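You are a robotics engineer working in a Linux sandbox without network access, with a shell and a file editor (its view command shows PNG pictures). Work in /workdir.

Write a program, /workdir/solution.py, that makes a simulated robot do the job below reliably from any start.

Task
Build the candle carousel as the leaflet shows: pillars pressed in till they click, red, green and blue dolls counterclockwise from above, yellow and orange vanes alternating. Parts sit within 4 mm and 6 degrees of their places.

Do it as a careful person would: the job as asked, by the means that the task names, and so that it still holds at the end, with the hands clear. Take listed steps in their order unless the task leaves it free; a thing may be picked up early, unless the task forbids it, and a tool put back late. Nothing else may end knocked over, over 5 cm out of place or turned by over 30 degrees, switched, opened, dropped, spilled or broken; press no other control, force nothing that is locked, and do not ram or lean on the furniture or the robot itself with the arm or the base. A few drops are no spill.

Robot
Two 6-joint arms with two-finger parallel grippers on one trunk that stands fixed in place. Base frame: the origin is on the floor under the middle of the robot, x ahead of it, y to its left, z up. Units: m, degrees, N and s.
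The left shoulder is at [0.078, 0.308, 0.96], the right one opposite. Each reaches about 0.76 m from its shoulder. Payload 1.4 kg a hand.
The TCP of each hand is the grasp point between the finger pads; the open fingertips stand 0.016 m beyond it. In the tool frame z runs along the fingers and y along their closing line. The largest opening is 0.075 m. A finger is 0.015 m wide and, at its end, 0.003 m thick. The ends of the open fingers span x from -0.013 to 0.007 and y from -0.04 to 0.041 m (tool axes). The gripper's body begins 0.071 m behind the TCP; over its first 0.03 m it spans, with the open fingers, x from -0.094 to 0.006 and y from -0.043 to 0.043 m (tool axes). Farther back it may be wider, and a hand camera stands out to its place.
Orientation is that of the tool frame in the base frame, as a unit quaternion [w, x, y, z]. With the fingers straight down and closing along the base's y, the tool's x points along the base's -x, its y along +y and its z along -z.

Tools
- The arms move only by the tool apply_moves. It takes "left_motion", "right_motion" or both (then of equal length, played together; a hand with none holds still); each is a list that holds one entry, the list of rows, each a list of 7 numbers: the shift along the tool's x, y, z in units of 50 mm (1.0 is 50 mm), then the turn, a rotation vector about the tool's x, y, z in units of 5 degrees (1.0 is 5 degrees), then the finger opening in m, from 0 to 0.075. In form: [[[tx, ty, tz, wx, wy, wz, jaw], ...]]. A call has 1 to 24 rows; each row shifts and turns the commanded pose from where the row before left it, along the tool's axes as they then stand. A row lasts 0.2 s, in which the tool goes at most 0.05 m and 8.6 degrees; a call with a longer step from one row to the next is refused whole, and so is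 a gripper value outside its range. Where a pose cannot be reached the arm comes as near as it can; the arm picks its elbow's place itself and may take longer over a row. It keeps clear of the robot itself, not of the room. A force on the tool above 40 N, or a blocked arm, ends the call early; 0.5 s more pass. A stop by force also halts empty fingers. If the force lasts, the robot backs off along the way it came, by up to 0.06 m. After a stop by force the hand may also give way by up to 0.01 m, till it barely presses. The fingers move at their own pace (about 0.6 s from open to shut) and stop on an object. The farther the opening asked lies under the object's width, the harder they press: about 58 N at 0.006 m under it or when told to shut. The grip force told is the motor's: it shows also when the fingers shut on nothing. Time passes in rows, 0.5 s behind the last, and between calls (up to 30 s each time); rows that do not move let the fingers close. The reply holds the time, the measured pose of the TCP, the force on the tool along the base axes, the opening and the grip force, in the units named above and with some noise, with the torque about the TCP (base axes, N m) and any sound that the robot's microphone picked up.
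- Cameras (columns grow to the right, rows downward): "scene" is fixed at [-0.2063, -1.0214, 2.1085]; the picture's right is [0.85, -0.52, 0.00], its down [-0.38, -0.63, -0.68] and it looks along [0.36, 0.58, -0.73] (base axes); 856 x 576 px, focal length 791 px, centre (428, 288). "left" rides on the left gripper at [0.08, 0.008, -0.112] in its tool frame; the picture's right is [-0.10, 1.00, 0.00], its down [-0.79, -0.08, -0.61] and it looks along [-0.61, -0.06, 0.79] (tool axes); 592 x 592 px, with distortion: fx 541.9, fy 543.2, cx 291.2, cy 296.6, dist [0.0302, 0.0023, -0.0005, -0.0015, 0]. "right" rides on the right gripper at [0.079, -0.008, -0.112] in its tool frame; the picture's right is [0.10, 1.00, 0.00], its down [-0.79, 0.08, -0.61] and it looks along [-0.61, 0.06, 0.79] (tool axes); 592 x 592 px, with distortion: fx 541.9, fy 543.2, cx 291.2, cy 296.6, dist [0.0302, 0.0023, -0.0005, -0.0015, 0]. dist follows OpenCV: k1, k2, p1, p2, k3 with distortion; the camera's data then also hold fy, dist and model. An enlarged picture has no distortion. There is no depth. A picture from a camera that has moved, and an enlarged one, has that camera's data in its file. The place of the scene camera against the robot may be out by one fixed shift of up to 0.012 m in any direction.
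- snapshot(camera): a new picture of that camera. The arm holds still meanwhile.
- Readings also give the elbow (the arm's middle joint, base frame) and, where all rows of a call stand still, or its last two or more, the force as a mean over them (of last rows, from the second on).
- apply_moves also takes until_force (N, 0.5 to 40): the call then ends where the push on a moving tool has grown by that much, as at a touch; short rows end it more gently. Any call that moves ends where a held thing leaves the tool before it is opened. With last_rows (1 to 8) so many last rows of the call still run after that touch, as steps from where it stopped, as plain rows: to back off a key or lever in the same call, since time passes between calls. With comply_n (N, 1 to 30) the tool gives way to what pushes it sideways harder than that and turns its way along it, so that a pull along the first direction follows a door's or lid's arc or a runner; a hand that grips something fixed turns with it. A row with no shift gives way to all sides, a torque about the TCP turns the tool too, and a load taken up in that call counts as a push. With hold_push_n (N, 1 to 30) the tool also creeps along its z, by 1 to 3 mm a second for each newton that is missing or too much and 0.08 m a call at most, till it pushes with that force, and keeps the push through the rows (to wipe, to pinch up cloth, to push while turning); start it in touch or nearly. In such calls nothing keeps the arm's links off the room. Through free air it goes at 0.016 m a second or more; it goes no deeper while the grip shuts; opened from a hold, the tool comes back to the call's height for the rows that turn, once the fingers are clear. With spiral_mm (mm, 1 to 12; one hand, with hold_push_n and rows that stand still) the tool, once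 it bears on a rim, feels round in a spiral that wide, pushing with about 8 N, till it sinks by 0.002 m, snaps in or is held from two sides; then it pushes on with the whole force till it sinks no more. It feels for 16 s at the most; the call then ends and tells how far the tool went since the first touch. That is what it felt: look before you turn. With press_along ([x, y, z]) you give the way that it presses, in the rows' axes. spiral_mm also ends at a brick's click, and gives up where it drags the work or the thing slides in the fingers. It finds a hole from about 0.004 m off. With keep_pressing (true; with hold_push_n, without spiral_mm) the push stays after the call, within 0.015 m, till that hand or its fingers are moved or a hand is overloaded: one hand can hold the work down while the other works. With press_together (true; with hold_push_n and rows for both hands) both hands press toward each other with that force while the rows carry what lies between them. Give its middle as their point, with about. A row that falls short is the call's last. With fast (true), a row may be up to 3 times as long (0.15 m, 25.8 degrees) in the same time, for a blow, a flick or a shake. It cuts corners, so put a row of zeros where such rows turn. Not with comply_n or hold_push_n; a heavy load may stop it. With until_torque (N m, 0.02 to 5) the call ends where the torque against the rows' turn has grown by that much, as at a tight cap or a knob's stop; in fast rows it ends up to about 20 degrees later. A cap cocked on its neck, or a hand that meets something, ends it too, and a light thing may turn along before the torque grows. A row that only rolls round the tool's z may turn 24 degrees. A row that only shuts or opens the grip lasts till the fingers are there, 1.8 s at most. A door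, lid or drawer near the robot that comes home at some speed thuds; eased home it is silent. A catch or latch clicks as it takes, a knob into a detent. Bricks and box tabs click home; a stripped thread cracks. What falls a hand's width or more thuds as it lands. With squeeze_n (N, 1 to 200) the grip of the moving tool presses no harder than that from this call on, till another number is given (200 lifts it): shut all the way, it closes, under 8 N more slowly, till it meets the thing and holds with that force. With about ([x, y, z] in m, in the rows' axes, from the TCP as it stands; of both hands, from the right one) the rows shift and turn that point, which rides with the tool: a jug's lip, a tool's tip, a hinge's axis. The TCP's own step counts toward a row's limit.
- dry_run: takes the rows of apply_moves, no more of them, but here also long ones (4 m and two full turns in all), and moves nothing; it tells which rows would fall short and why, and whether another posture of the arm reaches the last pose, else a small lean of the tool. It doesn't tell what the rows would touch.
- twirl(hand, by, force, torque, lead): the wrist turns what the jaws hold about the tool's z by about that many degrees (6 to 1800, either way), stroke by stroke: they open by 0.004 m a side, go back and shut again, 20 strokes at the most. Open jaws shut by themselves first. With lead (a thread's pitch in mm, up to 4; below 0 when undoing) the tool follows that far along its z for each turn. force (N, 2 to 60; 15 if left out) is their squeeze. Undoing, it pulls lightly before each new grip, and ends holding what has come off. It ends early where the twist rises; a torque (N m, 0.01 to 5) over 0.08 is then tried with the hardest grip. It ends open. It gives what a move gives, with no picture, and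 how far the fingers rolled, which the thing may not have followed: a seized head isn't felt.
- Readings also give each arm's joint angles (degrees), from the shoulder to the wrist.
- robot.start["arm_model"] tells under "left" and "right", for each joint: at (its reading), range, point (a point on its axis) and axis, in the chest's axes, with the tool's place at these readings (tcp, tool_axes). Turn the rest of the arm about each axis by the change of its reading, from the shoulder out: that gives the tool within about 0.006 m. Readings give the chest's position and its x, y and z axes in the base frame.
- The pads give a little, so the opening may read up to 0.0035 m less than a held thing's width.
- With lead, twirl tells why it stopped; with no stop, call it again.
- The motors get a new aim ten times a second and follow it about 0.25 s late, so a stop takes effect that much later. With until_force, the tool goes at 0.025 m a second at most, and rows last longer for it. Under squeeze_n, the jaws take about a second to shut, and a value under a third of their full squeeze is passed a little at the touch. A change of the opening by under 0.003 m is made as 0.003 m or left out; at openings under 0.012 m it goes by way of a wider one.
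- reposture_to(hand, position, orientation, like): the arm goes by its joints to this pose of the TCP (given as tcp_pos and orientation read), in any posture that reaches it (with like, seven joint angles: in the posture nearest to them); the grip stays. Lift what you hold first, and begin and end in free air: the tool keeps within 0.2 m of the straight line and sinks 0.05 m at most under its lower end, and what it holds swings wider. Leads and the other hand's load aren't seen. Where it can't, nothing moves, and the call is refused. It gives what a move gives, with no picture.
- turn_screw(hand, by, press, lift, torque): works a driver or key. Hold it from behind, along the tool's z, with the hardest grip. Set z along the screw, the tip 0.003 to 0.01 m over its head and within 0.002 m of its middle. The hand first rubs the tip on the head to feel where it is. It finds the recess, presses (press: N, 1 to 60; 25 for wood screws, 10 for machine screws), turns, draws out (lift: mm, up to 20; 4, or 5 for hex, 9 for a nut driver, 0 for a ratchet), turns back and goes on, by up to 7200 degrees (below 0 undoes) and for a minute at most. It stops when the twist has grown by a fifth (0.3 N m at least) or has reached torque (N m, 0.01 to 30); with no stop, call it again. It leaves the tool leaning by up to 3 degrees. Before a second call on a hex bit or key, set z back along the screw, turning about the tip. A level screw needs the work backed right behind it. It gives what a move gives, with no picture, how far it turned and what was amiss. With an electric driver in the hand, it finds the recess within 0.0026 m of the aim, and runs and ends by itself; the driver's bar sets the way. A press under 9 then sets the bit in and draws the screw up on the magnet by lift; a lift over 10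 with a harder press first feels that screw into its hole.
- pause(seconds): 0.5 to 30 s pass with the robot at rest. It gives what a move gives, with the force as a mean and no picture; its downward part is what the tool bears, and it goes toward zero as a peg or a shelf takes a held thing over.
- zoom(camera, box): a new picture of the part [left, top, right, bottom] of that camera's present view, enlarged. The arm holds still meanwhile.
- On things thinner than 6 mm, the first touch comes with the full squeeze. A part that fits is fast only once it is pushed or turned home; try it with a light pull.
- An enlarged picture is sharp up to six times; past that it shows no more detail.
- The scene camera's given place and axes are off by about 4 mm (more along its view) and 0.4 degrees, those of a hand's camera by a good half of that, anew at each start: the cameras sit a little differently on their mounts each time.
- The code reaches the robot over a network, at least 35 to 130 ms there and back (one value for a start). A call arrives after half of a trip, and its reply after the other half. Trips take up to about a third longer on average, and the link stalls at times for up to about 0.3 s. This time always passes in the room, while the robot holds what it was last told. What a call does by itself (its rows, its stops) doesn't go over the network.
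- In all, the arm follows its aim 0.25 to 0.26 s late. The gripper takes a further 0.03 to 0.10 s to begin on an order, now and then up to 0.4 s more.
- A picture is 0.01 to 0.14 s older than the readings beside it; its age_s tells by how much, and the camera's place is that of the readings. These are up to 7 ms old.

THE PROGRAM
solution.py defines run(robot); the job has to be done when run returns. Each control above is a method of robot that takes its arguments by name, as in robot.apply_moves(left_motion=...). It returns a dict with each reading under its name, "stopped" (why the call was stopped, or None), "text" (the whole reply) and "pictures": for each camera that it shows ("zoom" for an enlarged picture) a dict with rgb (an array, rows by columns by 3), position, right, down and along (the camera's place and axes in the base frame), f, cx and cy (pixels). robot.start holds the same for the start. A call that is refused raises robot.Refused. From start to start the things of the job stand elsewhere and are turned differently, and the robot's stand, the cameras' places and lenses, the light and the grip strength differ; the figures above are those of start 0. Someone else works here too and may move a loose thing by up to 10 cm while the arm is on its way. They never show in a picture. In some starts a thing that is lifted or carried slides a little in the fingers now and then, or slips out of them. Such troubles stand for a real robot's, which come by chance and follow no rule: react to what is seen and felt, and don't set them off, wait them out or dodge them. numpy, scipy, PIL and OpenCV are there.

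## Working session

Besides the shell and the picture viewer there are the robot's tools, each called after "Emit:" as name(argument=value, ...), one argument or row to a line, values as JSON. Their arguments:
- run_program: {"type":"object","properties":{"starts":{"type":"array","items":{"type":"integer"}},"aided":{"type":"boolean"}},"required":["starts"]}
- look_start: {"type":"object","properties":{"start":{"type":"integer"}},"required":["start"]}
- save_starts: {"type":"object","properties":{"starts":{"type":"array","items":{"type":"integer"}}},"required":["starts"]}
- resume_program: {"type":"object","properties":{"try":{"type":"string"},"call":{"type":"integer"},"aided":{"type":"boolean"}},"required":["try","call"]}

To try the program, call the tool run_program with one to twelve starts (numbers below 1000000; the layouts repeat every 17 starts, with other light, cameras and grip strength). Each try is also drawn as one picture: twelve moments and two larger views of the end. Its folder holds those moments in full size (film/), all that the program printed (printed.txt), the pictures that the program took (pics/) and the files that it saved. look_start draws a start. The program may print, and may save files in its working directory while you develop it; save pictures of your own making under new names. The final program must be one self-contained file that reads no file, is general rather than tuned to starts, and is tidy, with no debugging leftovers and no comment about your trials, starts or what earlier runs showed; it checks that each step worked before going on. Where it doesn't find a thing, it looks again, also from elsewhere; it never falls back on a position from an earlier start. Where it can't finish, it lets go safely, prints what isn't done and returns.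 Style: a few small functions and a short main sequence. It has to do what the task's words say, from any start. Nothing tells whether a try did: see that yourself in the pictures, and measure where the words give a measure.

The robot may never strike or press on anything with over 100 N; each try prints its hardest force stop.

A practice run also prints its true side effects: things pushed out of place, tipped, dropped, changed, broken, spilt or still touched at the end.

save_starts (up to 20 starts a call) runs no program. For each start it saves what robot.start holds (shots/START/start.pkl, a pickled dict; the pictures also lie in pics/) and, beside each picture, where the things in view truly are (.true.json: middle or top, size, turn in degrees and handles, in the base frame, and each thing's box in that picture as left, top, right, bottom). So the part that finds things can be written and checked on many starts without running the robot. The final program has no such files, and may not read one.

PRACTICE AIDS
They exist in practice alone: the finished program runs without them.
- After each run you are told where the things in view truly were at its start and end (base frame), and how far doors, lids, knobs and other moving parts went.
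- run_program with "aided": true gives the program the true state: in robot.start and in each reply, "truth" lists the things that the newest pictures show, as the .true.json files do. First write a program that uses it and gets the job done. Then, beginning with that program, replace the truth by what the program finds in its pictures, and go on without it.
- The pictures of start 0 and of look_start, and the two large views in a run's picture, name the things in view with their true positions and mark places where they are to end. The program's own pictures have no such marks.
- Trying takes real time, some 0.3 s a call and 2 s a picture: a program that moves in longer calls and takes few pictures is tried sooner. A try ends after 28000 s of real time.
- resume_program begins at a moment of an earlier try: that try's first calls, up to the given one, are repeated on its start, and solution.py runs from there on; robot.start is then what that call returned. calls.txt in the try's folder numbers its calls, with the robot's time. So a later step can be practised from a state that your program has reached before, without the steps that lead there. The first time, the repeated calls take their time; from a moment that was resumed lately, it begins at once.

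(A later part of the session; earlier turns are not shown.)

```bash
cd /workdir; cat src/c_world.py src/d_arm.py
```

```text
# ---------------------------------------------------------------- what is known, and how well

class Node:
    """A frame that hangs on another one, with six error terms in the filter."""

    def __init__(self, world, parent=None, local=np.eye(4), spread=np.zeros(6)):
        self.world, self.terms = world, slice(6 * len(world.nodes), 6 * len(world.nodes) + 6)
        world.nodes.append(self)
        world.cov = np.pad(world.cov, (0, 6))
        self.hang(parent, local, spread)

    def hang(self, parent, local, spread):
        """Starts anew at this pose on the parent, forgetting what was known."""
        self.parent, self.local = parent, local
        self.world.cov[self.terms], self.world.cov[:, self.terms] = 0, 0
        self.loosen(spread)

    def loosen(self, spread):
        self.world.cov[self.terms, self.terms] += np.diag(np.square(spread))

    def correct(self, step):
        self.local = self.local @ pose(step[:3], step[3:])

    @property
    def frame(self):
        return self.local if self.parent is None else self.parent.frame @ self.local

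    @property
    def place(self):
        return self.frame[:3, 3]

    def twists(self, about):
        """How each error term of the filter shifts and turns this frame, seen at a point."""
        out = np.zeros((6, len(self.world.cov))) if self.parent is None else self.parent.twists(about)
        frame = self.frame
        axes = frame[:3, :3]
        out[:3, self.terms] = np.c_[axes, np.cross(axes.T, about - frame[:3, 3]).T]
        out[3:, self.terms] = np.c_[np.zeros((3, 3)), axes]
        return out

    def hangs_on(self, node):
        return self is node or (self.parent is not None and self.parent.hangs_on(node))


def spread(across, height=0.0, lean=0.0, yaw=0.0):
    """Six standard deviations, from millimetres and degrees."""
    return np.array([across * MM, across * MM, height * MM, lean * DEG, lean * DEG, yaw * DEG])


class Thing(Node):
    """A node with a shape. It counts in pictures and plans once it has been found; its drift is how much it may
    shift from one picture to the next."""

    def __init__(self, world, name, shape, *hanging):
        super().__init__(world, *hanging)
        self.name, self.shape, self.found, self.drift = name, shape, False, spread(0.5, 0.3, 0.4, 0.5)
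        world.things.append(self)

    def family(self):
        return [thing for thing in self.world.things if thing.hangs_on(self)]


class World:
    def __init__(self):
        self.nodes, self.things, self.cov = [], [], np.zeros((0, 0))

    def correct(self, step):
        for node in self.nodes:
            if step[node.terms].any():
                node.correct(step[node.terms])

    def save(self):
        return self.cov.copy(), [node.local for node in self.nodes]

    def restore(self, saved):
        self.cov = saved[0].copy()
        for node, local in zip(self.nodes, saved[1]):
            node.local = local


# ---------------------------------------------------------------- seeing

class View:
    """One picture, and the fitting of shapes to it."""

    def __init__(self, picture, camera):
        self.camera, self.world = camera, camera.world
        self.focal, self.centre = picture["f"], np.array([picture["cx"], picture["cy"]])
        rgb = np.ascontiguousarray(picture["rgb"], np.uint8)
        self.size = np.array(rgb.shape[1::-1])
        if "dist" in picture:
            lens, ideal = (np.array([[self.focal, 0, self.centre[0]], [0, fy, self.centre[1]], [0, 0, 1]])
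                           for fy in (picture.get("fy", self.focal), self.focal))
            maps = cv2.initUndistortRectifyMap(lens, np.array(picture["dist"], float), None, ideal,
                                               rgb.shape[1::-1], cv2.CV_32FC1)
            rgb = cv2.remap(rgb, *maps, cv2.INTER_CUBIC, borderMode=cv2.BORDER_REPLICATE)
        self.rgb = cv2.GaussianBlur(np.minimum(rgb * camera.gains, 1), (0, 0), 0.8)
        self.lab = cv2.cvtColor(self.rgb, cv2.COLOR_RGB2Lab) * np.float32([0.7, 1, 1])
        hue, saturation, value = cv2.split(cv2.cvtColor(self.rgb, cv2.COLOR_RGB2HSV))
        likeness = [np.exp(-0.5 * (wrap(hue - mean, 360) / width) ** 4) * np.clip((saturation - least) / 0.15 + 0.5, 0, 1)
                    for mean, width, least in filter(None, COLOURS.values())]
        likeness += [np.clip((0.22 - saturation) / 0.1, 0, 1) * np.clip(value / 0.2 - 2, 0, 1)] + [np.ones_like(hue)] * 2
        self.likeness, self.blurred = np.dstack([np.uint8(255 * layer) for layer in likeness]), {}

    def project(self, points, frame=None):
        seen = carry(inv(self.camera.frame) if frame is None else frame, points)
        return self.centre + self.focal * seen[..., :2] / np.maximum(seen[..., 2:], 0.01)

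    def hidden(self, points, pixels, things, owner=None):
        """Which of these points lie behind one of the things."""
        out, eye = np.zeros(len(points), bool), self.camera.frame
        for thing in things if len(points) else []:
            frame = thing.frame
            to_eye, to_thing = inv(eye) @ frame, inv(frame)
            margin = -0.2 * MM if thing is owner else 0.6 * MM
            for corners, planes in thing.shape.hulls:
                outline = self.project(corners, to_eye)
                near = np.flatnonzero(~out & (pixels > outline.min(0) - 4).all(1) & (pixels < outline.max(0) + 4).all(1))
                if len(near):
                    start = planes[:, :3] @ carry(to_thing, eye[:3, 3]) + planes[:, 3] - margin
                    slope = carry(to_thing, points[near]) @ planes[:, :3].T + planes[:, 3] - margin - start
                    cross = -start / np.where(slope == 0, 1e-12, slope)
                    enter, leave = np.where(slope < 0, cross, 0).max(1), np.where(slope >= 0, cross, 1).min(1)
                    out[near] = (enter < leave) & ((leave < 1) | (thing is not owner))
        return out

    def outline(self, thing):
        """Visible edge points of a thing: their places, outward normals in the picture, colours and weights."""
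        shape, frame = thing.shape, thing.frame
        to_eye = inv(self.camera.frame) @ frame
        sight = inv(to_eye)[:3, 3] - shape.points
        first, second = (sight * shape.first).sum(1) > 0, (sight * shape.second).sum(1) > 0
        border = np.where(shape.drawn, first, first != second)
        keep = np.flatnonzero(border | (shape.sharp & first & second))
        pixels = self.project(shape.points[keep], to_eye)
        tangents = self.project(shape.points[keep] + shape.steps[keep], to_eye) - pixels
        inside = ((pixels > 5) & (pixels < self.size - 6)).all(1) & (carry(to_eye, shape.points[keep])[:, 2] > 0.03)
        spaced = np.diff(np.cumsum(np.linalg.norm(tangents, axis=1) * inside) // 3, prepend=0) > 0
        keep, pixels, tangents = keep[spaced], pixels[spaced], tangents[spaced]
        outward = shape.second[keep] + shape.first[keep] * ~shape.drawn[keep, None]
        normals = unit(tangents[:, ::-1] * [1, -1])
        normals *= np.sign((normals * (self.project(shape.points[keep] + outward * MM, to_eye) - pixels)).sum(1))[:, None]
        points = carry(frame, shape.points[keep])
        shown = ~self.hidden(points, pixels, [other for other in self.world.things if other.found or other is thing], thing)
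        keep = keep[shown]
        weights = np.where(border[keep], 1, 0.4) * np.where(shape.colour[keep] == list(COLOURS).index("dull"), 0.3, 1)
        return points[shown], normals[shown], shape.colour[keep], weights

    def shows(self, things):
        """The share of these things that lies in the picture and is not behind the hand."""
        points = np.vstack([carry(thing.frame, thing.shape.skin[::7]) for thing in things])
        pixels = self.project(points)
        hand = [thing for thing in self.world.things if thing.parent is self.camera.parent and thing not in things]
        return (((pixels > 0) & (pixels < self.size)).all(1) & ~self.hidden(points, pixels, hand)).mean()

    def leverage(self, points, normals, about):
        """How far a twist about a point moves these edge points along their normals, in pixels."""
        eye = self.camera.frame
        seen = carry(inv(eye), points)
        push = np.c_[normals, -(normals * seen[:, :2]).sum(1) / seen[:, 2]] * self.focal / seen[:, 2:] @ eye[:3, :3].T
        return np.c_[push, np.cross(points - about, push)]

    def contrast(self, pixels, normals, colours, reach):
        """From 0 to 1: how much each place looks like an edge with the right colour inside it."""
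        if reach not in self.blurred:
            self.blurred[reach] = [cv2.GaussianBlur(image, (0, 0), reach / 2.5).reshape(self.size.prod(), -1)
                                   for image in (self.lab, self.likeness)]
        lab, likeness = self.blurred[reach]
        inner, outer = (np.clip(pixels + side * reach * normals + 0.5, 0, self.size - 1).astype(int) @ [1, self.size[0]]
                        for side in (-1, 1))
        step = lab.take(inner, 0) - lab.take(outer, 0)
        step = np.einsum("...i,...i", step, step)
        return step / (step + 60) * (0.1 + 0.9 / 255 * likeness[inner, colours])

    def search(self, edges, about, cov):
        """The twist, within this covariance, that lays the edges best on the picture: coarse to fine."""
        random = np.random.default_rng(0)
        pick = random.permutation(len(edges[0]))[:110]
        points, normals, colours, weights = (column[pick] for column in edges)
        values, vectors = np.linalg.eigh(cov)
        root = vectors * np.sqrt(np.maximum(values, 0))
        _, sigma, turn = np.linalg.svd(self.leverage(points, normals, about) @ root / len(points) ** 0.5, False)
        root, sigma = root @ turn.T, sigma + 1e-9
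        size = np.linalg.norm(self.project(points).std(0))
        reach = 1.5
        while np.maximum(1, 5 * sigma / reach).prod() > 1000 and reach < size / 5:
            reach *= 2
        tries = random.uniform(-2.8, 2.8, (int(np.clip(3 * np.maximum(1, 5 * sigma / reach).prod(), 200, 40000)), 6))
        tries[0] = 0
        eye = inv(self.camera.frame)
        while True:
            tries *= sigma > reach / 6
            scores = -0.003 * (tries ** 2).sum(1)
            for k in range(0, len(tries), 2000):
                twists = tries[k:k + 2000] @ root.T
                moved = (points - about) @ Rotation.from_rotvec(-twists[:, 3:]).as_matrix() + (about + twists[:, None, :3])
                scores[k:k + 2000] += self.contrast(self.project(moved, eye), normals, colours, reach) @ weights / weights.sum()
            best = tries[np.argsort(-scores)[:40]]
            if reach <= 1.5 and (len(tries) == 800 or sigma[0] < 2):
                return root @ best[0]
            tries = np.vstack([best, np.repeat(best, 19, 0) + random.normal(size=(760, 6)) * np.minimum(0.4 * reach / sigma, 0.8)])
            reach = max(1.5, reach / 2)

    def snap(self, pixels, normals, colours, reach):
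        """The offset along each normal to the nearest good edge in the picture, and that edge's strength."""
        offsets = np.arange(-reach - 1.5, reach + 1.6, 0.5)
        lines = pixels[:, None] + offsets[:, None] * normals[:, None]
        profile = sum(cv2.remap(self.lab, np.float32(lines + k * normals[:, None, ::-1] * [1, -1]), None, cv2.INTER_LINEAR,
                                borderMode=cv2.BORDER_REPLICATE) for k in (-1.5, 0, 1.5)) / 3
        slope = np.linalg.norm(profile[:, 4:] - profile[:, :-4], axis=2)
        left, middle, right = slope[:, :-2], slope[:, 1:-1], slope[:, 2:]
        peaks = np.where((middle >= left) & (middle > right), middle, 0)
        inner = np.clip(lines[:, 3:-3] - 2 * normals[:, None] + 0.5, 0, self.size - 1).astype(int)
        peaks *= 0.3 + 0.7 / 255 * self.likeness[inner[..., 1], inner[..., 0], colours[:, None]]
        at = np.arange(len(pixels)), (np.sqrt(peaks) * np.exp(-(offsets[3:-3] / reach) ** 2)).argmax(1)
        fine = 0.25 * (right - left)[at] / np.maximum((2 * middle - left - right)[at], 1e-6)
        return offsets[3:-3][at[1]] + np.clip(fine, -0.5, 0.5), peaks[at]

    def relative(self, thing, about):
        return thing.twists(about) - self.camera.twists(about)

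    def fit(self, thing, least=0.5, group=None, within=0.03):
        """Corrects the filter by the thing's outline. Gives the share of it that was seen (None if out of view)."""
        world, group = self.world, group or [thing]
        edges = [np.concatenate(column) for column in zip(*map(self.outline, group))]
        if edges[3].sum() < 14:
            return None
        before, about = world.save(), edges[0].mean(0)
        relative = self.relative(thing, about)
        cov = relative @ world.cov @ relative.T + np.diag(spread(0.1, 0.1, 0.1, 0.1) ** 2)
        gain = world.cov @ relative.T @ np.linalg.inv(cov)
        coarse = self.search(edges, about, np.linalg.inv(np.linalg.inv(cov) + np.diag([within ** -2] * 3 + [0] * 3)))
        world.correct(gain @ coarse)
        points, normals, colours, weights = (np.concatenate(column) for column in zip(*map(self.outline, group)))
        share, twist = 0.0, np.zeros(6)
        if weights.sum() >= 10:
            about = about + coarse[:3]
            pixels, lever = self.project(points), self.leverage(points, normals, about)
            for reach in (4, 3, 3, 2, 2, 2):
                offsets, strength = self.snap(pixels + normals * (lever @ twist)[:, None], normals, colours, reach)
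                trust = weights * strength ** 2 / (strength ** 2 + 9) / (1 + (2.5 * offsets / reach) ** 2) ** 2
                known = lever.T * trust @ lever
                twist = np.linalg.solve(known + np.linalg.inv(cov),
                                        lever.T * trust @ (offsets + lever @ twist) - np.linalg.solve(cov, coarse))
            match = self.contrast(pixels + normals * (lever @ twist)[:, None], normals, colours, 1.5)
            share = np.sqrt(match * np.exp(-(offsets / 1.3) ** 2)) * (strength > 0) @ weights / weights.sum()
        if share < least:
            world.restore(before)
            return share
        world.correct(gain @ twist)
        world.cov -= gain @ (cov - np.linalg.inv(known + np.linalg.inv(cov))) @ gain.T
        return share

    def spin(self, thing, period):
        """Turns a round thing so that its holes lie where the picture shows them."""
        shape, angles = thing.shape, np.radians(np.arange(-period / 2, period / 2))
        frames = np.array([inv(self.camera.frame) @ thing.frame @ pose(turn=UP * angle) for angle in angles])
        pixels, ahead = (self.project(points @ frames[:, :3, :3].transpose(0, 2, 1) + frames[:, None, :3, 3], np.eye(4))
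                         for points in (shape.points[shape.drawn], (shape.points + shape.second * MM)[shape.drawn]))
        inside = ((pixels > 0) & (pixels < self.size)).all(2)
        scores = (self.contrast(pixels, unit(ahead - pixels), shape.colour[shape.drawn], 3) - 0.15) * inside
        thing.correct(np.r_[np.zeros(5), angles[scores.sum(1).argmax()]])
< truncated lines 263-319 >
...* self.screws + (1 - np.cos(angles)) * (self.screws @ self.screws)
        for k in range(1, 6):
            links[..., k, :, :] = links[..., k - 1, :, :] @ links[..., k, :, :]
        frame = links[..., 5, :, :] @ self.tool
        axes = (links[..., :3, :3] @ self.axes[..., None])[..., 0]
        points = (links[..., :3, :3] @ self.points[..., None])[..., 0] + links[..., :3, 3]
        return frame, np.concatenate([np.cross(axes, frame[..., None, :3, 3] - points), axes], -1).swapaxes(-1, -2)

    def inverse(self, frames, near=None):
        """Joint angles for these poses, and whether each is reached."""
        q = np.broadcast_to(np.radians([0, 40, 80, 30, 90, 0]) if near is None else near, frames.shape[:-2] + (6,))
        for _ in range(30):
            now, jacobian = self.forward(q)
            error = np.concatenate([frames[..., :3, 3] - now[..., :3, 3],
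                                    rotvec(frames[..., :3, :3] @ now[..., :3, :3].swapaxes(-1, -2))], -1)
            if np.abs(error).max() < 1e-6:
                break
            turned_over = jacobian.swapaxes(-1, -2)
            step = np.linalg.solve(turned_over @ jacobian + 1e-5 * np.eye(6), turned_over @ error[..., None])[..., 0]
            q = np.clip(q + step / np.maximum(1, np.abs(step).max(-1, keepdims=True) / 0.4), *self.limits)
        return q, np.abs(error).max(-1) < 1e-4


class Friction:
    """How far each motor's aim has to run ahead of its joint: a sag that wanders and a drag, learnt from the moves."""
    WANDER, SCATTER = np.array([0.02, 0.06, 0.13, 0.1, 0.04, 0.02]) * DEG, np.array([0.08, 0.15, 0.25, 0.25, 0.12, 0.12]) * DEG

    def __init__(self):
        self.lag, self.doubt = np.c_[np.zeros(6), FRICTION], np.zeros((6, 2, 2))
        self.forget(20, 0.2)

    def forget(self, moves, share=0.0):
        self.doubt = self.doubt + np.c_[moves * self.WANDER ** 2, (share * FRICTION) ** 2][..., None] * np.eye(2)

    def lead(self, steps=0.0):
        return self.lag[:, 0] + self.lag[:, 1] * np.sign(steps) * (np.abs(steps) > 0.02 * DEG)

    def learn(self, ways, leads):
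        terms = np.c_[np.abs(ways), ways]
        shared = (self.doubt @ terms[..., None])[..., 0]
        gain = shared / ((shared * terms).sum(1) + self.SCATTER ** 2)[:, None]
        self.lag = self.lag + gain * (leads - self.lead(ways)).clip(-1.5 * DEG, 1.5 * DEG)[:, None]
        self.lag[:, 1] = self.lag[:, 1].clip(0.6 * FRICTION, 1.4 * FRICTION)
        self.doubt = self.doubt - gain[..., None] * shared[:, None]


class Offsets(Node):
    """Six joint errors."""

    def correct(self, step):
        self.local = self.local + step


class Arm(Offsets):
    """The true tool frame of one arm: the joint readings plus a lasting bias and a passing slack."""

    def __init__(self, world, robot, side):
        super().__init__(world, None, np.zeros(6), SLACK)
        self.bias = Offsets(world, None, np.zeros(6), np.array([1.2, 1.5, 1.5, 2, 2, 2]) * DEG)
        self.robot, self.side, self.chain = robot, side, Chain(robot.start, side)
        self.q, self.jaw, self.held, self.clicked = self.chain.at, OPEN, None, False
        self.friction = Friction()
        self.fingers = [Thing(world, "finger", finger_shape(side), self) for side in (-1, 1)]
        self.read(robot.start)
        self.aim, self.commanded = self.q, self.chain.forward(self.q)[0]
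        picture = robot.start["pictures"][side]
        self.mount = inv(self.commanded) @ self.camera_pose(picture)
        self.camera = Node(world, self, self.mount, spread(2, 2.5, 0.2, 0.2))
        grey = picture["rgb"][-80:].mean((0, 1))  # the gripper's body fills the picture's lower edge
        self.camera.gains = np.float32(grey.min() / grey / 255)
        self.parts = self.fingers + [Thing(world, "palm", PALM, self),
                                     Thing(world, "camera", camera_shape(self.mount), self.camera, inv(self.mount))]
        for part in self.parts:
            part.found = True

    @property
    def true(self):
        return self.q + self.bias.local + self.local

    @property
    def frame(self):
        return self.chain.forward(self.true)[0]

    def twists(self, about):
        frame, jacobian = self.chain.forward(self.true)
        jacobian[:3] += np.cross(jacobian[3:].T, about - frame[:3, 3]).T
        out = np.zeros((6, len(self.world.cov)))
        out[:, self.terms] = out[:, self.bias.terms] = jacobian
        return out

    @staticmethod
    def camera_pose(picture):
        return pose(picture["position"], rotvec(np.c_[picture["right"], picture["down"], picture["along"]]))

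    def moved_to(self, q):
        """Takes new joint readings; the slack is the less known the farther the joints went."""
        travel = np.abs(q - self.q)
        keep = np.exp(-travel / (4 * DEG) - travel.max() / (30 * DEG))
        self.q, self.local = q, self.local * keep
        self.world.cov[self.terms] *= keep[:, None]
        self.world.cov[:, self.terms] *= keep
        self.loosen(SLACK * np.sqrt(1 - keep ** 2))
        self.bias.loosen(np.full(6, 0.04 * DEG * np.sqrt(travel.max())))
        self.friction.forget(1 + travel.max() / (5 * DEG), 0.1 * np.sqrt(travel.max()))

    def read(self, reply):
        q = np.radians(reply[self.side + "_joint angles"])[JOINTS]
        frame, jacobian = self.chain.forward(q)
        miss = reply[self.side + "_tcp_pos"] - frame[:3, 3]
        self.moved_to(q + jacobian[:3].T @ np.linalg.solve(jacobian[:3] @ jacobian[:3].T + 0.01 * np.eye(3), miss))
        self.gap = reply[self.side + "_finger_gap"]
        self.clicked = self.clicked or "click" in reply.get("text", "")
        for finger, side in zip(self.fingers, (-1, 1)):
            finger.local = pose([0, side * self.gap / 2, 0])

    def view(self):
        picture = self.robot.snapshot(camera=self.side)["pictures"][self.side]
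        log('      C', data=inv(self.chain.forward(self.q)[0]) @ self.camera_pose(picture), side=self.side)
        return View(picture, self.camera)

    def send(self, aims, **options):
        """Gives the motors these joint aims, one a row. Tells whether the rows ran without a stop."""
        rows, last, before = [], self.commanded, self.aim
        for aim in np.clip(aims, self.chain.limits[0] + 0.5 * DEG, self.chain.limits[1] - 0.5 * DEG):
            whole = inv(last) @ self.chain.forward(aim)[0]
            count = int(1 + max(np.linalg.norm(whole[:3, 3]) / 0.044, np.linalg.norm(rotvec(whole[:3, :3])) / (7.5 * DEG)))
            for q in np.linspace(before, aim, count + 1)[1:]:
                frame = self.chain.forward(q)[0]
                step, last = inv(last) @ frame, frame
                rows.append((q, frame, [*(step[:3, 3] / 0.05).tolist(), *(rotvec(step[:3, :3]) / (5 * DEG)).tolist(), self.jaw]))
            before = aim
        for k in range(0, len(rows), 24):
            reply = self.robot.apply_moves(**{self.side + "_motion": [[row for _, _, row in rows[k:k + 24]]]}, **options)
            self.aim, self.commanded, _ = rows[k:k + 24][-1]
            self.read(reply)
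            if reply["stopped"]:
                self.aim, self.commanded = self.q, self.chain.forward(self.q)[0]
                return False
        return True

    def bear(self, force):
        """The extra aim with which the joints press straight down with this force."""
        return -force * self.chain.forward(self.q)[1][2] / STIFFNESS

    def follow(self, postures, force=None):
        """Goes through these true postures, one a row. With no force to press at the end, it learns the friction."""
        start, lead = self.q, self.friction.lead
        qs = np.r_[[start], np.array(postures) - (self.true - start)]
        steps = np.diff(qs, axis=0)
        aims = qs[1:] + lead(steps)
        ending = [aims[-1] + self.bear(force or 0) * share for share in ((0.4, 0.8, 1, 1) if force else (1, 1))]
        if not self.send([start + 0.3 * lead() + 0.7 * lead(steps[0]), *aims, *ending]):
            return False
        ways = np.sign(steps[-1]) * (np.abs(steps[-1]) > 0.02 * DEG)
        slid = ((self.q - qs[-5:]) * ways).max(0) > 0.4 * DEG
        log('      J', ((self.q - qs[-1]) / DEG * 100).round().astype(int), (ways * slid).astype(int), force, side=self.side, data=(self.q, self.aim, ways * slid, force, qs))
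        if force is None:
            self.friction.learn(ways * slid, self.aim - self.q)
        return True

    def posture(self, frames):
        """True joint angles for true tool poses, and whether each can be reached with some room to spare."""
        q, reached = self.chain.inverse(frames)
        read = q - self.bias.local
        room = (read > self.chain.limits[0] + 4 * DEG) & (read < self.chain.limits[1] - 4 * DEG)
        return q, reached & room.all(-1) & (q[..., 2] > ELBOW_LEAST)

    def glide(self, *frames, step=0.005, force=None):
        """Goes straight through tool poses that lie close together."""
        postures, place = [self.true], self.place
        for frame in frames:
            goal, reached = self.chain.inverse(frame, postures[-1])
            if not reached:
                raise Failed("a pose is out of reach")
            length = max(np.linalg.norm(frame[:3, 3] - place), np.abs(goal - postures[-1]).max() * 0.1, 1e-6)
            postures += list(np.linspace(postures[-1], goal, int(np.ceil(length / step)) + 1)[1:])
            place = frame[:3, 3]
        return self.follow(postures[1:], force)

    def turns_for(self, point, shift):
        """The turns of the shoulder and the two wrist bends that move a point on the tool by a small shift."""
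        turns = np.zeros(6)
        turns[[1, 3, 4]] = np.linalg.solve(self.twists(point)[:3, self.terms][:, [1, 3, 4]], shift)
        return turns

    def nudge(self, turns):
        """Turns joints by less than they would slip from rest: they swing back and come anew, always from one side."""
        back = np.minimum(turns - SWING, 0) * (turns != 0)
        self.follow([self.true + back + (turns - back) * share for share in (0, 0, 0.35, 0.7, 1)])

    def set_jaw(self, opening, **options):
        self.jaw = float(opening)
        self.send([self.q + self.friction.lead()] * 2, **options)


# ---------------------------------------------------------------- keeping clear

def obstacles(arm, but=()):
    return np.vstack([carry(thing.frame, thing.shape.skin) for thing in arm.world.things
                      if thing.found and not thing.hangs_on(arm) and thing not in but])


def hand_shapes(arm, opening=None):
    """The shapes that ride on the tool, each with its pose there."""
    shapes = [(thing.shape, inv(arm.frame) @ thing.frame) for thing in arm.world.things
              if thing.hangs_on(arm) and thing not in arm.fingers]
    return shapes + [(finger.shape, finger.local if opening is None else pose([0, side * opening / 2, 0]))
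                     for finger, side in zip(arm.fingers, (-1, 1))]


def clearance(arm, postures, points, shapes, far=0.05, floor=TABLE):
    """For each posture, the least distance of the hand, its load and the wrist from these points and the table."""
    out = np.full(len(postures), far)
    for group, qs in ((shapes, postures), ([(WRIST, np.eye(4))], postures * [1, 1, 1, 1, 1, 0])):
        hulls = [(carry(local, corners), planes @ inv(local)) for shape, local in group for corners, planes in shape.hulls]
        every = np.vstack([corners for corners, _ in hulls])
        bounds = [(corners.min(0), corners.max(0)) for corners, _ in hulls]
        for k, frame in enumerate(arm.chain.forward(qs)[0]):
            placed = carry(frame, every)
            out[k] = min(out[k], placed[:, 2].min() - floor)
            near = carry(inv(frame), inside(points, placed.min(0) - out[k], placed.max(0) + out[k]))
            for (low, high), (_, planes) in zip(bounds, hulls):
                close = inside(near, low - max(out[k], 0), high + max(out[k], 0))
                if len(close):
                    out[k] = min(out[k], np.maximum(depth_outside(planes, close), np.maximum(low - close, close - high).max(1)).min())
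    return out


def inside(points, low, high):
    for axis in (2, 1, 0):
        points = points[(points[:, axis] > low[axis]) & (points[:, axis] < high[axis])]
    return points


def leg(arm, start, end, points, shapes, least):
    """The rows of a straight move of the joints, the shorter the less room there is; None if it is blocked."""
    ends = arm.chain.forward(np.array([start, end]))[0][:, :3, 3]
    length = max(np.linalg.norm(ends[1] - ends[0]), 0.25 * np.abs(end - start).max(), 1e-4)
    done, rows = 0.0, []
    while done < 1:
        posture = start + done * (end - start)
        room = clearance(arm, posture[None], points, shapes)[0]
        if room < least(posture):
            return None
        done = min(1.0, done + np.clip(0.7 * room, 0.004, 0.035) / length)
        rows.append(start + done * (end - start))
    return rows


def route(arm, start, goal, points, shapes):
    """Rows from one posture to another that keep clear of the points: out, across and in. None if there are none."""
    ends = arm.chain.forward(np.array([start, goal]))[0]
    room = np.minimum(clearance(arm, np.array([start, goal]), points, shapes), 0.008) - 1.5 * MM

    def least(posture):
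        away = np.linalg.norm(ends[:, :3, 3] - arm.chain.forward(posture)[0][:3, 3], axis=1)
        return min(0.015, (room + 0.12 * np.maximum(away - 0.06, 0)).min())

    ways = []
    for end, posture in zip(ends, (start, goal)):
        back = unit(end[:3, 0] * [1, 1, 0])
        shifts = [UP * up + back * out for up in (0.04, 0.09, 0.15, 0.22) for out in (0, 0.4 * up, 0.8 * up)]
        vias, reached = arm.posture(np.array([shifted(end, shift) for shift in shifts + [back * 0.05, back * -0.03 + UP * 0.09]]))
        legs = [(via, leg(arm, posture, via, points, shapes, least)) for via in vias[reached]]
        ways.append([(posture, [])] + [(via, rows) for via, rows in legs if rows])
    best = None
    for (out, first), (back, last) in sorted(((a, b) for a in ways[0] for b in ways[1]), key=lambda p: len(p[0][1] + p[1][1])):
        if best and len(first + last) + np.abs(out - back).max() * 0.25 / 0.035 >= 0.85 * len(best):
            continue
        middle = leg(arm, out, back, points, shapes, least)
        if middle:
            rows = first + middle + (last[-2::-1] + [goal] if last else [])
            best = min(best or rows, rows, key=len)
    return best


def travel(arm, frame, but=()):
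    """Takes the tool to a pose along a free way."""
    goal, reached = arm.chain.inverse(frame)
    rows = reached and route(arm, arm.true, goal, obstacles(arm, but), hand_shapes(arm, None if arm.held else arm.jaw))
    if not rows:
        raise Failed("no free way for the %s arm" % arm.side)
    if not arm.follow(rows[:-1] + [(rows[-1] + ([arm.true] + rows)[-2]) / 2, rows[-1]]):
        raise Failed("the %s arm was stopped on its way" % arm.side)
```

```bash
cd /workdir; sed -n 255,280p src/c_world.py; sed -n 1,45p src/d_arm.py; cat src/e_kit.py src/f_plan.py
```

```text
        """Turns a round thing so that its holes lie where the picture shows them."""
        shape, angles = thing.shape, np.radians(np.arange(-period / 2, period / 2))
        frames = np.array([inv(self.camera.frame) @ thing.frame @ pose(turn=UP * angle) for angle in angles])
        pixels, ahead = (self.project(points @ frames[:, :3, :3].transpose(0, 2, 1) + frames[:, None, :3, 3], np.eye(4))
                         for points in (shape.points[shape.drawn], (shape.points + shape.second * MM)[shape.drawn]))
        inside = ((pixels > 0) & (pixels < self.size)).all(2)
        scores = (self.contrast(pixels, unit(ahead - pixels), shape.colour[shape.drawn], 3) - 0.15) * inside
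        thing.correct(np.r_[np.zeros(5), angles[scores.sum(1).argmax()]])

    def blobs(self, colour, height, radius, least):
        """Places over the table where this colour fills a circle so much more than the ring round it, best first."""
        cell = max(radius / 7, 2.5)
        xs, ys = (np.arange(*span, cell * MM) for span in WORK_AREA)
        places = np.dstack([*np.meshgrid(xs, ys), np.full((len(ys), len(xs)), TABLE + height * MM)])
        plan = cv2.remap(np.float32(self.likeness[..., list(COLOURS).index(colour)]) / 255,
                         np.float32(self.project(places)), None, cv2.INTER_LINEAR)
        distance = np.hypot(*np.mgrid[-12:13, -12:13]) * cell / radius
        circle, around = distance < 1, (distance > 1.2) & (distance < 1.6)
        score = cv2.filter2D(plan, -1, circle / circle.sum() - around / around.sum(), borderType=cv2.BORDER_CONSTANT)
        score = cv2.GaussianBlur(score, (0, 0), 1)
        peaks = (score == cv2.dilate(score, np.ones((15, 15)))) & (score > least)
        return places[peaks][np.argsort(-score[peaks])]


# ---------------------------------------------------------------- the arms

JOINTS = [0, 1, 3, 4, 5, 6]
SLACK = np.array([0.2, 0.3, 0.3, 0.3, 0.25, 0.25]) * DEG
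FRICTION = np.array([0.3, 1.4, 1.2, 1.15, 1.0, 0.8]) * DEG
SWING = np.array([0.7, 1.1, 1.5, 1.8, 1.6, 1.4]) * DEG
SHOULDER = np.eye(6)[1]
STIFFNESS = np.array([80, 80, 80, 20, 10, 10])
ELBOW_LEAST = 24 * DEG
OPEN = 0.075


class Failed(Exception):
    """A step did not work."""


def tool_pose(point, heading, tilt):
    """The tool at a point, its fingers leaning from straight down toward the heading."""
    return pose(point, UP * heading) @ pose(turn=[0, np.pi - tilt, 0])


def shifted(frame, shift):
    return pose(shift) @ frame


class Chain:
    """Kinematics of one arm, for many postures at once."""

    def __init__(self, start, side):
        model, chest = start["arm_model"][side], np.array(start["chest position"])
        self.at, self.limits = np.radians(model["at"])[JOINTS], np.radians(model["range"])[JOINTS].T
        self.points, self.axes = np.array(model["point"])[JOINTS] + chest, unit(np.array(model["axis"])[JOINTS])
        self.tool = pose(model["tcp"] + chest, rotvec(np.array(model["tool_axes"]).T))
        self.screws = np.zeros((6, 4, 4))
        self.screws[:, :3, :3] = np.cross(np.eye(3), self.axes[:, None])
        self.screws[:, :3, 3] = np.cross(self.points, self.axes)

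    def forward(self, q):
        """The tool's pose and its Jacobian."""
        angles = (q - self.at)[..., None, None]
        links = np.eye(4) + np.sin(angles) * self.screws + (1 - np.cos(angles)) * (self.screws @ self.screws)
        for k in range(1, 6):
            links[..., k, :, :] = links[..., k - 1, :, :] @ links[..., k, :, :]
        frame = links[..., 5, :, :] @ self.tool
        axes = (links[..., :3, :3] @ self.axes[..., None])[..., 0]
# ---------------------------------------------------------------- finding the parts

HAND = "finger", "palm", "camera"


class Loose(Thing):
    """A thing that stands on the table, and the patch of colour by which it is picked out."""

    def __init__(self, world, name, shape, patch, yaws=(0,), period=None, slip=8, ahead=0):
        super().__init__(world, name, shape)
        self.patch, self.yaws, self.period, self.slip, self.ahead = patch, yaws, period, slip, ahead
        self.drift = spread(1, 0.05, 0.02, 0.5 * bool(period or len(yaws) > 1))


class Kit:
    """The robot's arms and all the parts."""

    def __init__(self, robot):
        world = self.world = World()
        self.arms = self.left, self.right = Arm(world, robot, "left"), Arm(world, robot, "right")
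        self.left.other, self.right.other = self.right, self.left
        turns = np.array([0, -20, 20, -40, 40, -60, 60, -80, 80])
        self.base = Loose(world, "base", BASE, ("wood", 20, 100, 0.55), [-90], 180, 25)
        self.holder = Loose(world, "holder", HOLDER, ("white", 34, 55, 0.55), turns - 90, slip=12)
        self.rack = Loose(world, "rack", RACK, ("vane", 35, 100, 0.18), turns[:5], slip=40, ahead=50)
        self.bridge = Loose(world, "bridge", BRIDGE, ("green", 15, 40, 0.3), turns - 90, slip=35)
        self.hub = Loose(world, "hub", HUB, ("wood", 16, 39, 0.55), period=60)
        self.dolls = [Loose(world, colour + " doll", doll_shape(colour), (colour, 26, 18, 0.35)) for colour in ("red", "green", "blue")]
        self.lights = [Loose(world, "tea light", LIGHT, ("white", 15, 18, 0.55), slip=4) for _ in range(4)]
        self.turntable = Thing(world, "turntable", TURNTABLE, self.holder, spot(0, 0, HOLDER_TOP), spread(0.3, 0.4, 0.4))
        self.pillars = [Thing(world, "pillar", PILLAR, self.holder, spot(x, 0, HOLDER_TOP), spread(0.4, 0.4, 0.7)) for x in (150, 95)]
        self.vanes = [Thing(world, "vane", vane_shape("vane"), self.rack, spot(0, y, RACK_TOP) @ pose(turn=[0, DEG, 0]),
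                            spread(0.4, 0.4, 1, 1)) for y in range(125, -126, -50)]

    def missing(self):
        return [thing for thing in self.world.things if isinstance(thing, Loose) and not thing.found]


def candidates(view, thing):
    """Places in a picture that have the thing's colour and that no other known thing accounts for."""
    places, eye = view.blobs(*thing.patch), view.camera.place
    ground = eye + (places - eye) * (TABLE + 2 * MM - eye[2]) / (places[:, 2:] - eye[2])
    others = [other for other in view.world.things if other.found and not other.hangs_on(thing)]
    return places[~view.hidden(ground, view.project(ground), others)]


def seek(view, thing, near=None):
    """Looks for a loose thing anywhere in a picture, or within a hand's width of a place."""
    world, family = view.world, thing.family()
    before, known, best = world.save(), thing.found, (0.62, None)
    places = [place for place in candidates(view, thing)
              if near is None or np.linalg.norm((place - near)[:2]) < 0.13 + thing.ahead * MM]
    for member in family:
        member.found = True
    for yaw, place in ((yaw, place) for yaw in thing.yaws for place in places[:3]):
        world.restore(before)
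        thing.hang(None, pose([*place[:2], TABLE], UP * yaw * DEG) @ spot(-thing.ahead, 0, 0),
                   spread(100, 0.1, 0.05, 5 * (len(thing.yaws) > 1)))
        if view.shows(family) < 0.5 or (view.fit(thing, 0.35, family, thing.slip * MM) or 0) < 0.35:
            continue
        if thing.period:
            view.spin(thing, thing.period)
        thing.loosen(3 * thing.drift)
        share = view.fit(thing, 0.35, family) or 0
        if share > best[0] and view.shows(family) > 0.65:
            best = share, world.save()
        if best[0] > 0.7:
            break
    world.restore(best[1] or before)
    for member in family:
        member.found = known or best[1] is not None
    return best[1] is not None


def track(view, wanted=()):
    """Fits the wanted things, and before them all others that the picture shows well. Gives the share seen of each."""
    things = [thing for thing in view.world.things if thing.found and thing.name not in HAND and thing not in wanted]
    sizes = {thing: view.outline(thing)[3].sum() for thing in things}
    things = [thing for thing in sorted(things, key=sizes.get, reverse=True)
              if sizes[thing] > 100 or (sizes[thing] > 20 and view.shows([thing]) > 0.6)]
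    return {thing: view.fit(thing, 0.55) for thing in things + list(wanted)}


def lookout(arm, x, y):
    """A tool pose high over this place, looking outward from the shoulder and as steeply down as the arm allows."""
    shoulder = arm.chain.points[0]
    frames = np.array([tool_pose([x, y, 1.01], np.arctan2(y - shoulder[1], x - shoulder[0]), tilt * DEG) for tilt in range(4, 50, 2)])
    return frames[arm.posture(frames)[1].argmax()]


def survey(kit):
    """Looks over the table from above until every part is found."""
    for arm in kit.arms:
        arm.glide(lookout(arm, *arm.place[:2]), step=0.03)
    for places in (((0.38, 0.12), (0.43, 0.32), (0.27, 0.36)), ((0.42, 0.2), (0.4, 0.48), (0.25, 0.22))):
        for arm, side in ((kit.left, 1), (kit.right, -1)):
            for x, y in places:
                travel(arm, lookout(arm, x, side * y))
                view = arm.view()
                view.fit(arm.fingers[0], 0.65, arm.fingers)
                track(view)
                for thing in kit.missing():
                    seek(view, thing)
        if not kit.missing():
            return
    raise Failed("not found: " + ", ".join(thing.name for thing in kit.missing()))




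# ---------------------------------------------------------------- choosing grasps

ROUND = [spot(0, 0, 0, yaw) for yaw in range(0, 360, 12)]
TILTS = np.arange(8, 53, 4) * DEG
BACK = spot(0, 0, -45)


class Grip:
    """How a kind of part is held: the fingertips' height over its origin, its width there, how much wider the jaws
    open, how deep it goes into its seat (all in mm), the squeeze (N), and the places and headings for the hand."""

    def __init__(self, tips, width, play, depth, squeeze, sites=ROUND):
        self.tips, self.width, self.opening, self.depth = tips * MM, width * MM, (width + play) * MM, depth * MM
        self.squeeze = squeeze
        upright = [tool_pose(UP * (tips + 6.1 * np.sin(tilt) + 6 * np.cos(tilt)) * MM, 0, tilt) @ spot(0, 0, -10) for tilt in TILTS]
        self.holds = np.array(sites)[:, None] @ np.array(upright)  # the tool's poses in the part's frame, by site and tilt


POCKET_WALLS = [spot(0, 0, 0, yaw) @ spot(0, side * 113.8, 0) for yaw in range(45, 360, 90) for side in (-1, 1)]
GRIPS = {"base": Grip(16, 8.2, 16, 0, 200, POCKET_WALLS), "turntable": Grip(108, 9.2, 24, 14, 40),
         "doll": Grip(9, 26, 18, 5, 20), "pillar": Grip(78, 17, 20, 13, 200), "tea light": Grip(8, 38, 14, 5, 12),
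         "bridge": Grip(3, 26, 22, 43, 40, [spot(0, 0, 0), spot(0, 0, 0, 180)]),
         "hub": Grip(21, 17.7, 22, 15.4, 30), "vane": Grip(6.5, 12.9, 9, 15, 25, [spot(2, 0, 0)])}


def grip_of(part):
    return next(grip for name, grip in GRIPS.items() if part.name.endswith(name))


def ease(arm, part, frame, grip, holds):
    """How good each hold is for taking or leaving a part that stands at this frame: the room round the hand in mm,
    less a toll on awkward postures. Below 0 it is of no use."""
    tools = frame @ holds
    flat = tools.reshape(-1, 4, 4)
    postures, reached = arm.posture(np.array([flat, shifted(flat, UP * (grip.depth + 0.008)), flat @ BACK]))
    points = obstacles(arm, [part] + arm.other.parts)
    points = points[points[:, 2] > frame[2, 3] + grip.tips - 0.5 * MM]
    shapes = [shape for shape in hand_shapes(arm, grip.opening) if shape[0] is not part.shape]
    room = np.where(reached.all(0), 0.012, -1.0)
    for station in postures:
        left = room > 0
        room[left] = np.minimum(room[left], clearance(arm, station[left], points, shapes, 0.012, 0))
    _, _, elbow, _, side, roll = np.degrees(postures[0]).T
    toll = ((side - 90) / 50) ** 2 + (roll / 80) ** 2 + (np.maximum(70 - elbow, 0) / 30) ** 2 + (lean_of(flat) / DEG / 60 - 3) ** 2
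    return np.where(room > 2 * MM, room / MM / (1 + toll / 3), -1).reshape(tools.shape[:-2])


def best_of(scores):
    """The index of the best score; None if all are of no use."""
    return np.unravel_index(scores.argmax(), scores.shape) if scores.max() > 0 else None


def choose_grasp(kit, parts, seat):
    """The arm, part and hold that serve best both for taking one of these parts and for leaving it in the seat."""
    grip, scores = grip_of(parts[0]), []
    for arm in kit.arms:
        leaving = ease(arm, parts[0], seat.frame, grip, grip.holds).max(0)
        taking = np.array([ease(arm, part, part.frame, grip, grip.holds) for part in parts])
        scores.append(np.minimum(taking, leaving) + 0.2 * np.maximum(taking, leaving) * ((taking > 0) & (leaving > 0)))
    choice = best_of(np.array(scores))
    log('  plan', choice, np.max(scores))
    return choice and (kit.arms[choice[0]], parts[choice[1]], grip.holds[choice[2:]])


def choose_stroke(kit, thing, grip, shift, turn):
    """The arm and hold that bring a thing farthest along this shift and turn, and the thing's frames on the way."""
    start, local = thing.frame, thing.local
    count = int(2 + abs(turn) / (15 * DEG) + np.linalg.norm(shift) / 0.03)
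    way = [shifted(start, shift * share) @ pose(turn=UP * turn * share) for share in np.linspace(0, 1, count)]
    scores, best = np.full((2, *grip.holds.shape[:2]), np.inf), None
    for done, frame in enumerate(way):
        thing.local = local @ inv(start) @ frame
        for arm, score in zip(kit.arms, scores):
            score[score > 0] = np.minimum(score[score > 0], ease(arm, thing, frame, grip, grip.holds[score > 0]))
        if scores.max() < (4 if best else 0):
            break
        side, *choice = best_of(scores)
        best = done and (kit.arms[side], grip.holds[tuple(choice)], way[1:done + 1])
        log('  stroke', done, count - 1, side, choice, scores.max())
    thing.local = local
    if not best:
        raise Failed("the %s cannot be moved on" % thing.name)
    return best
```

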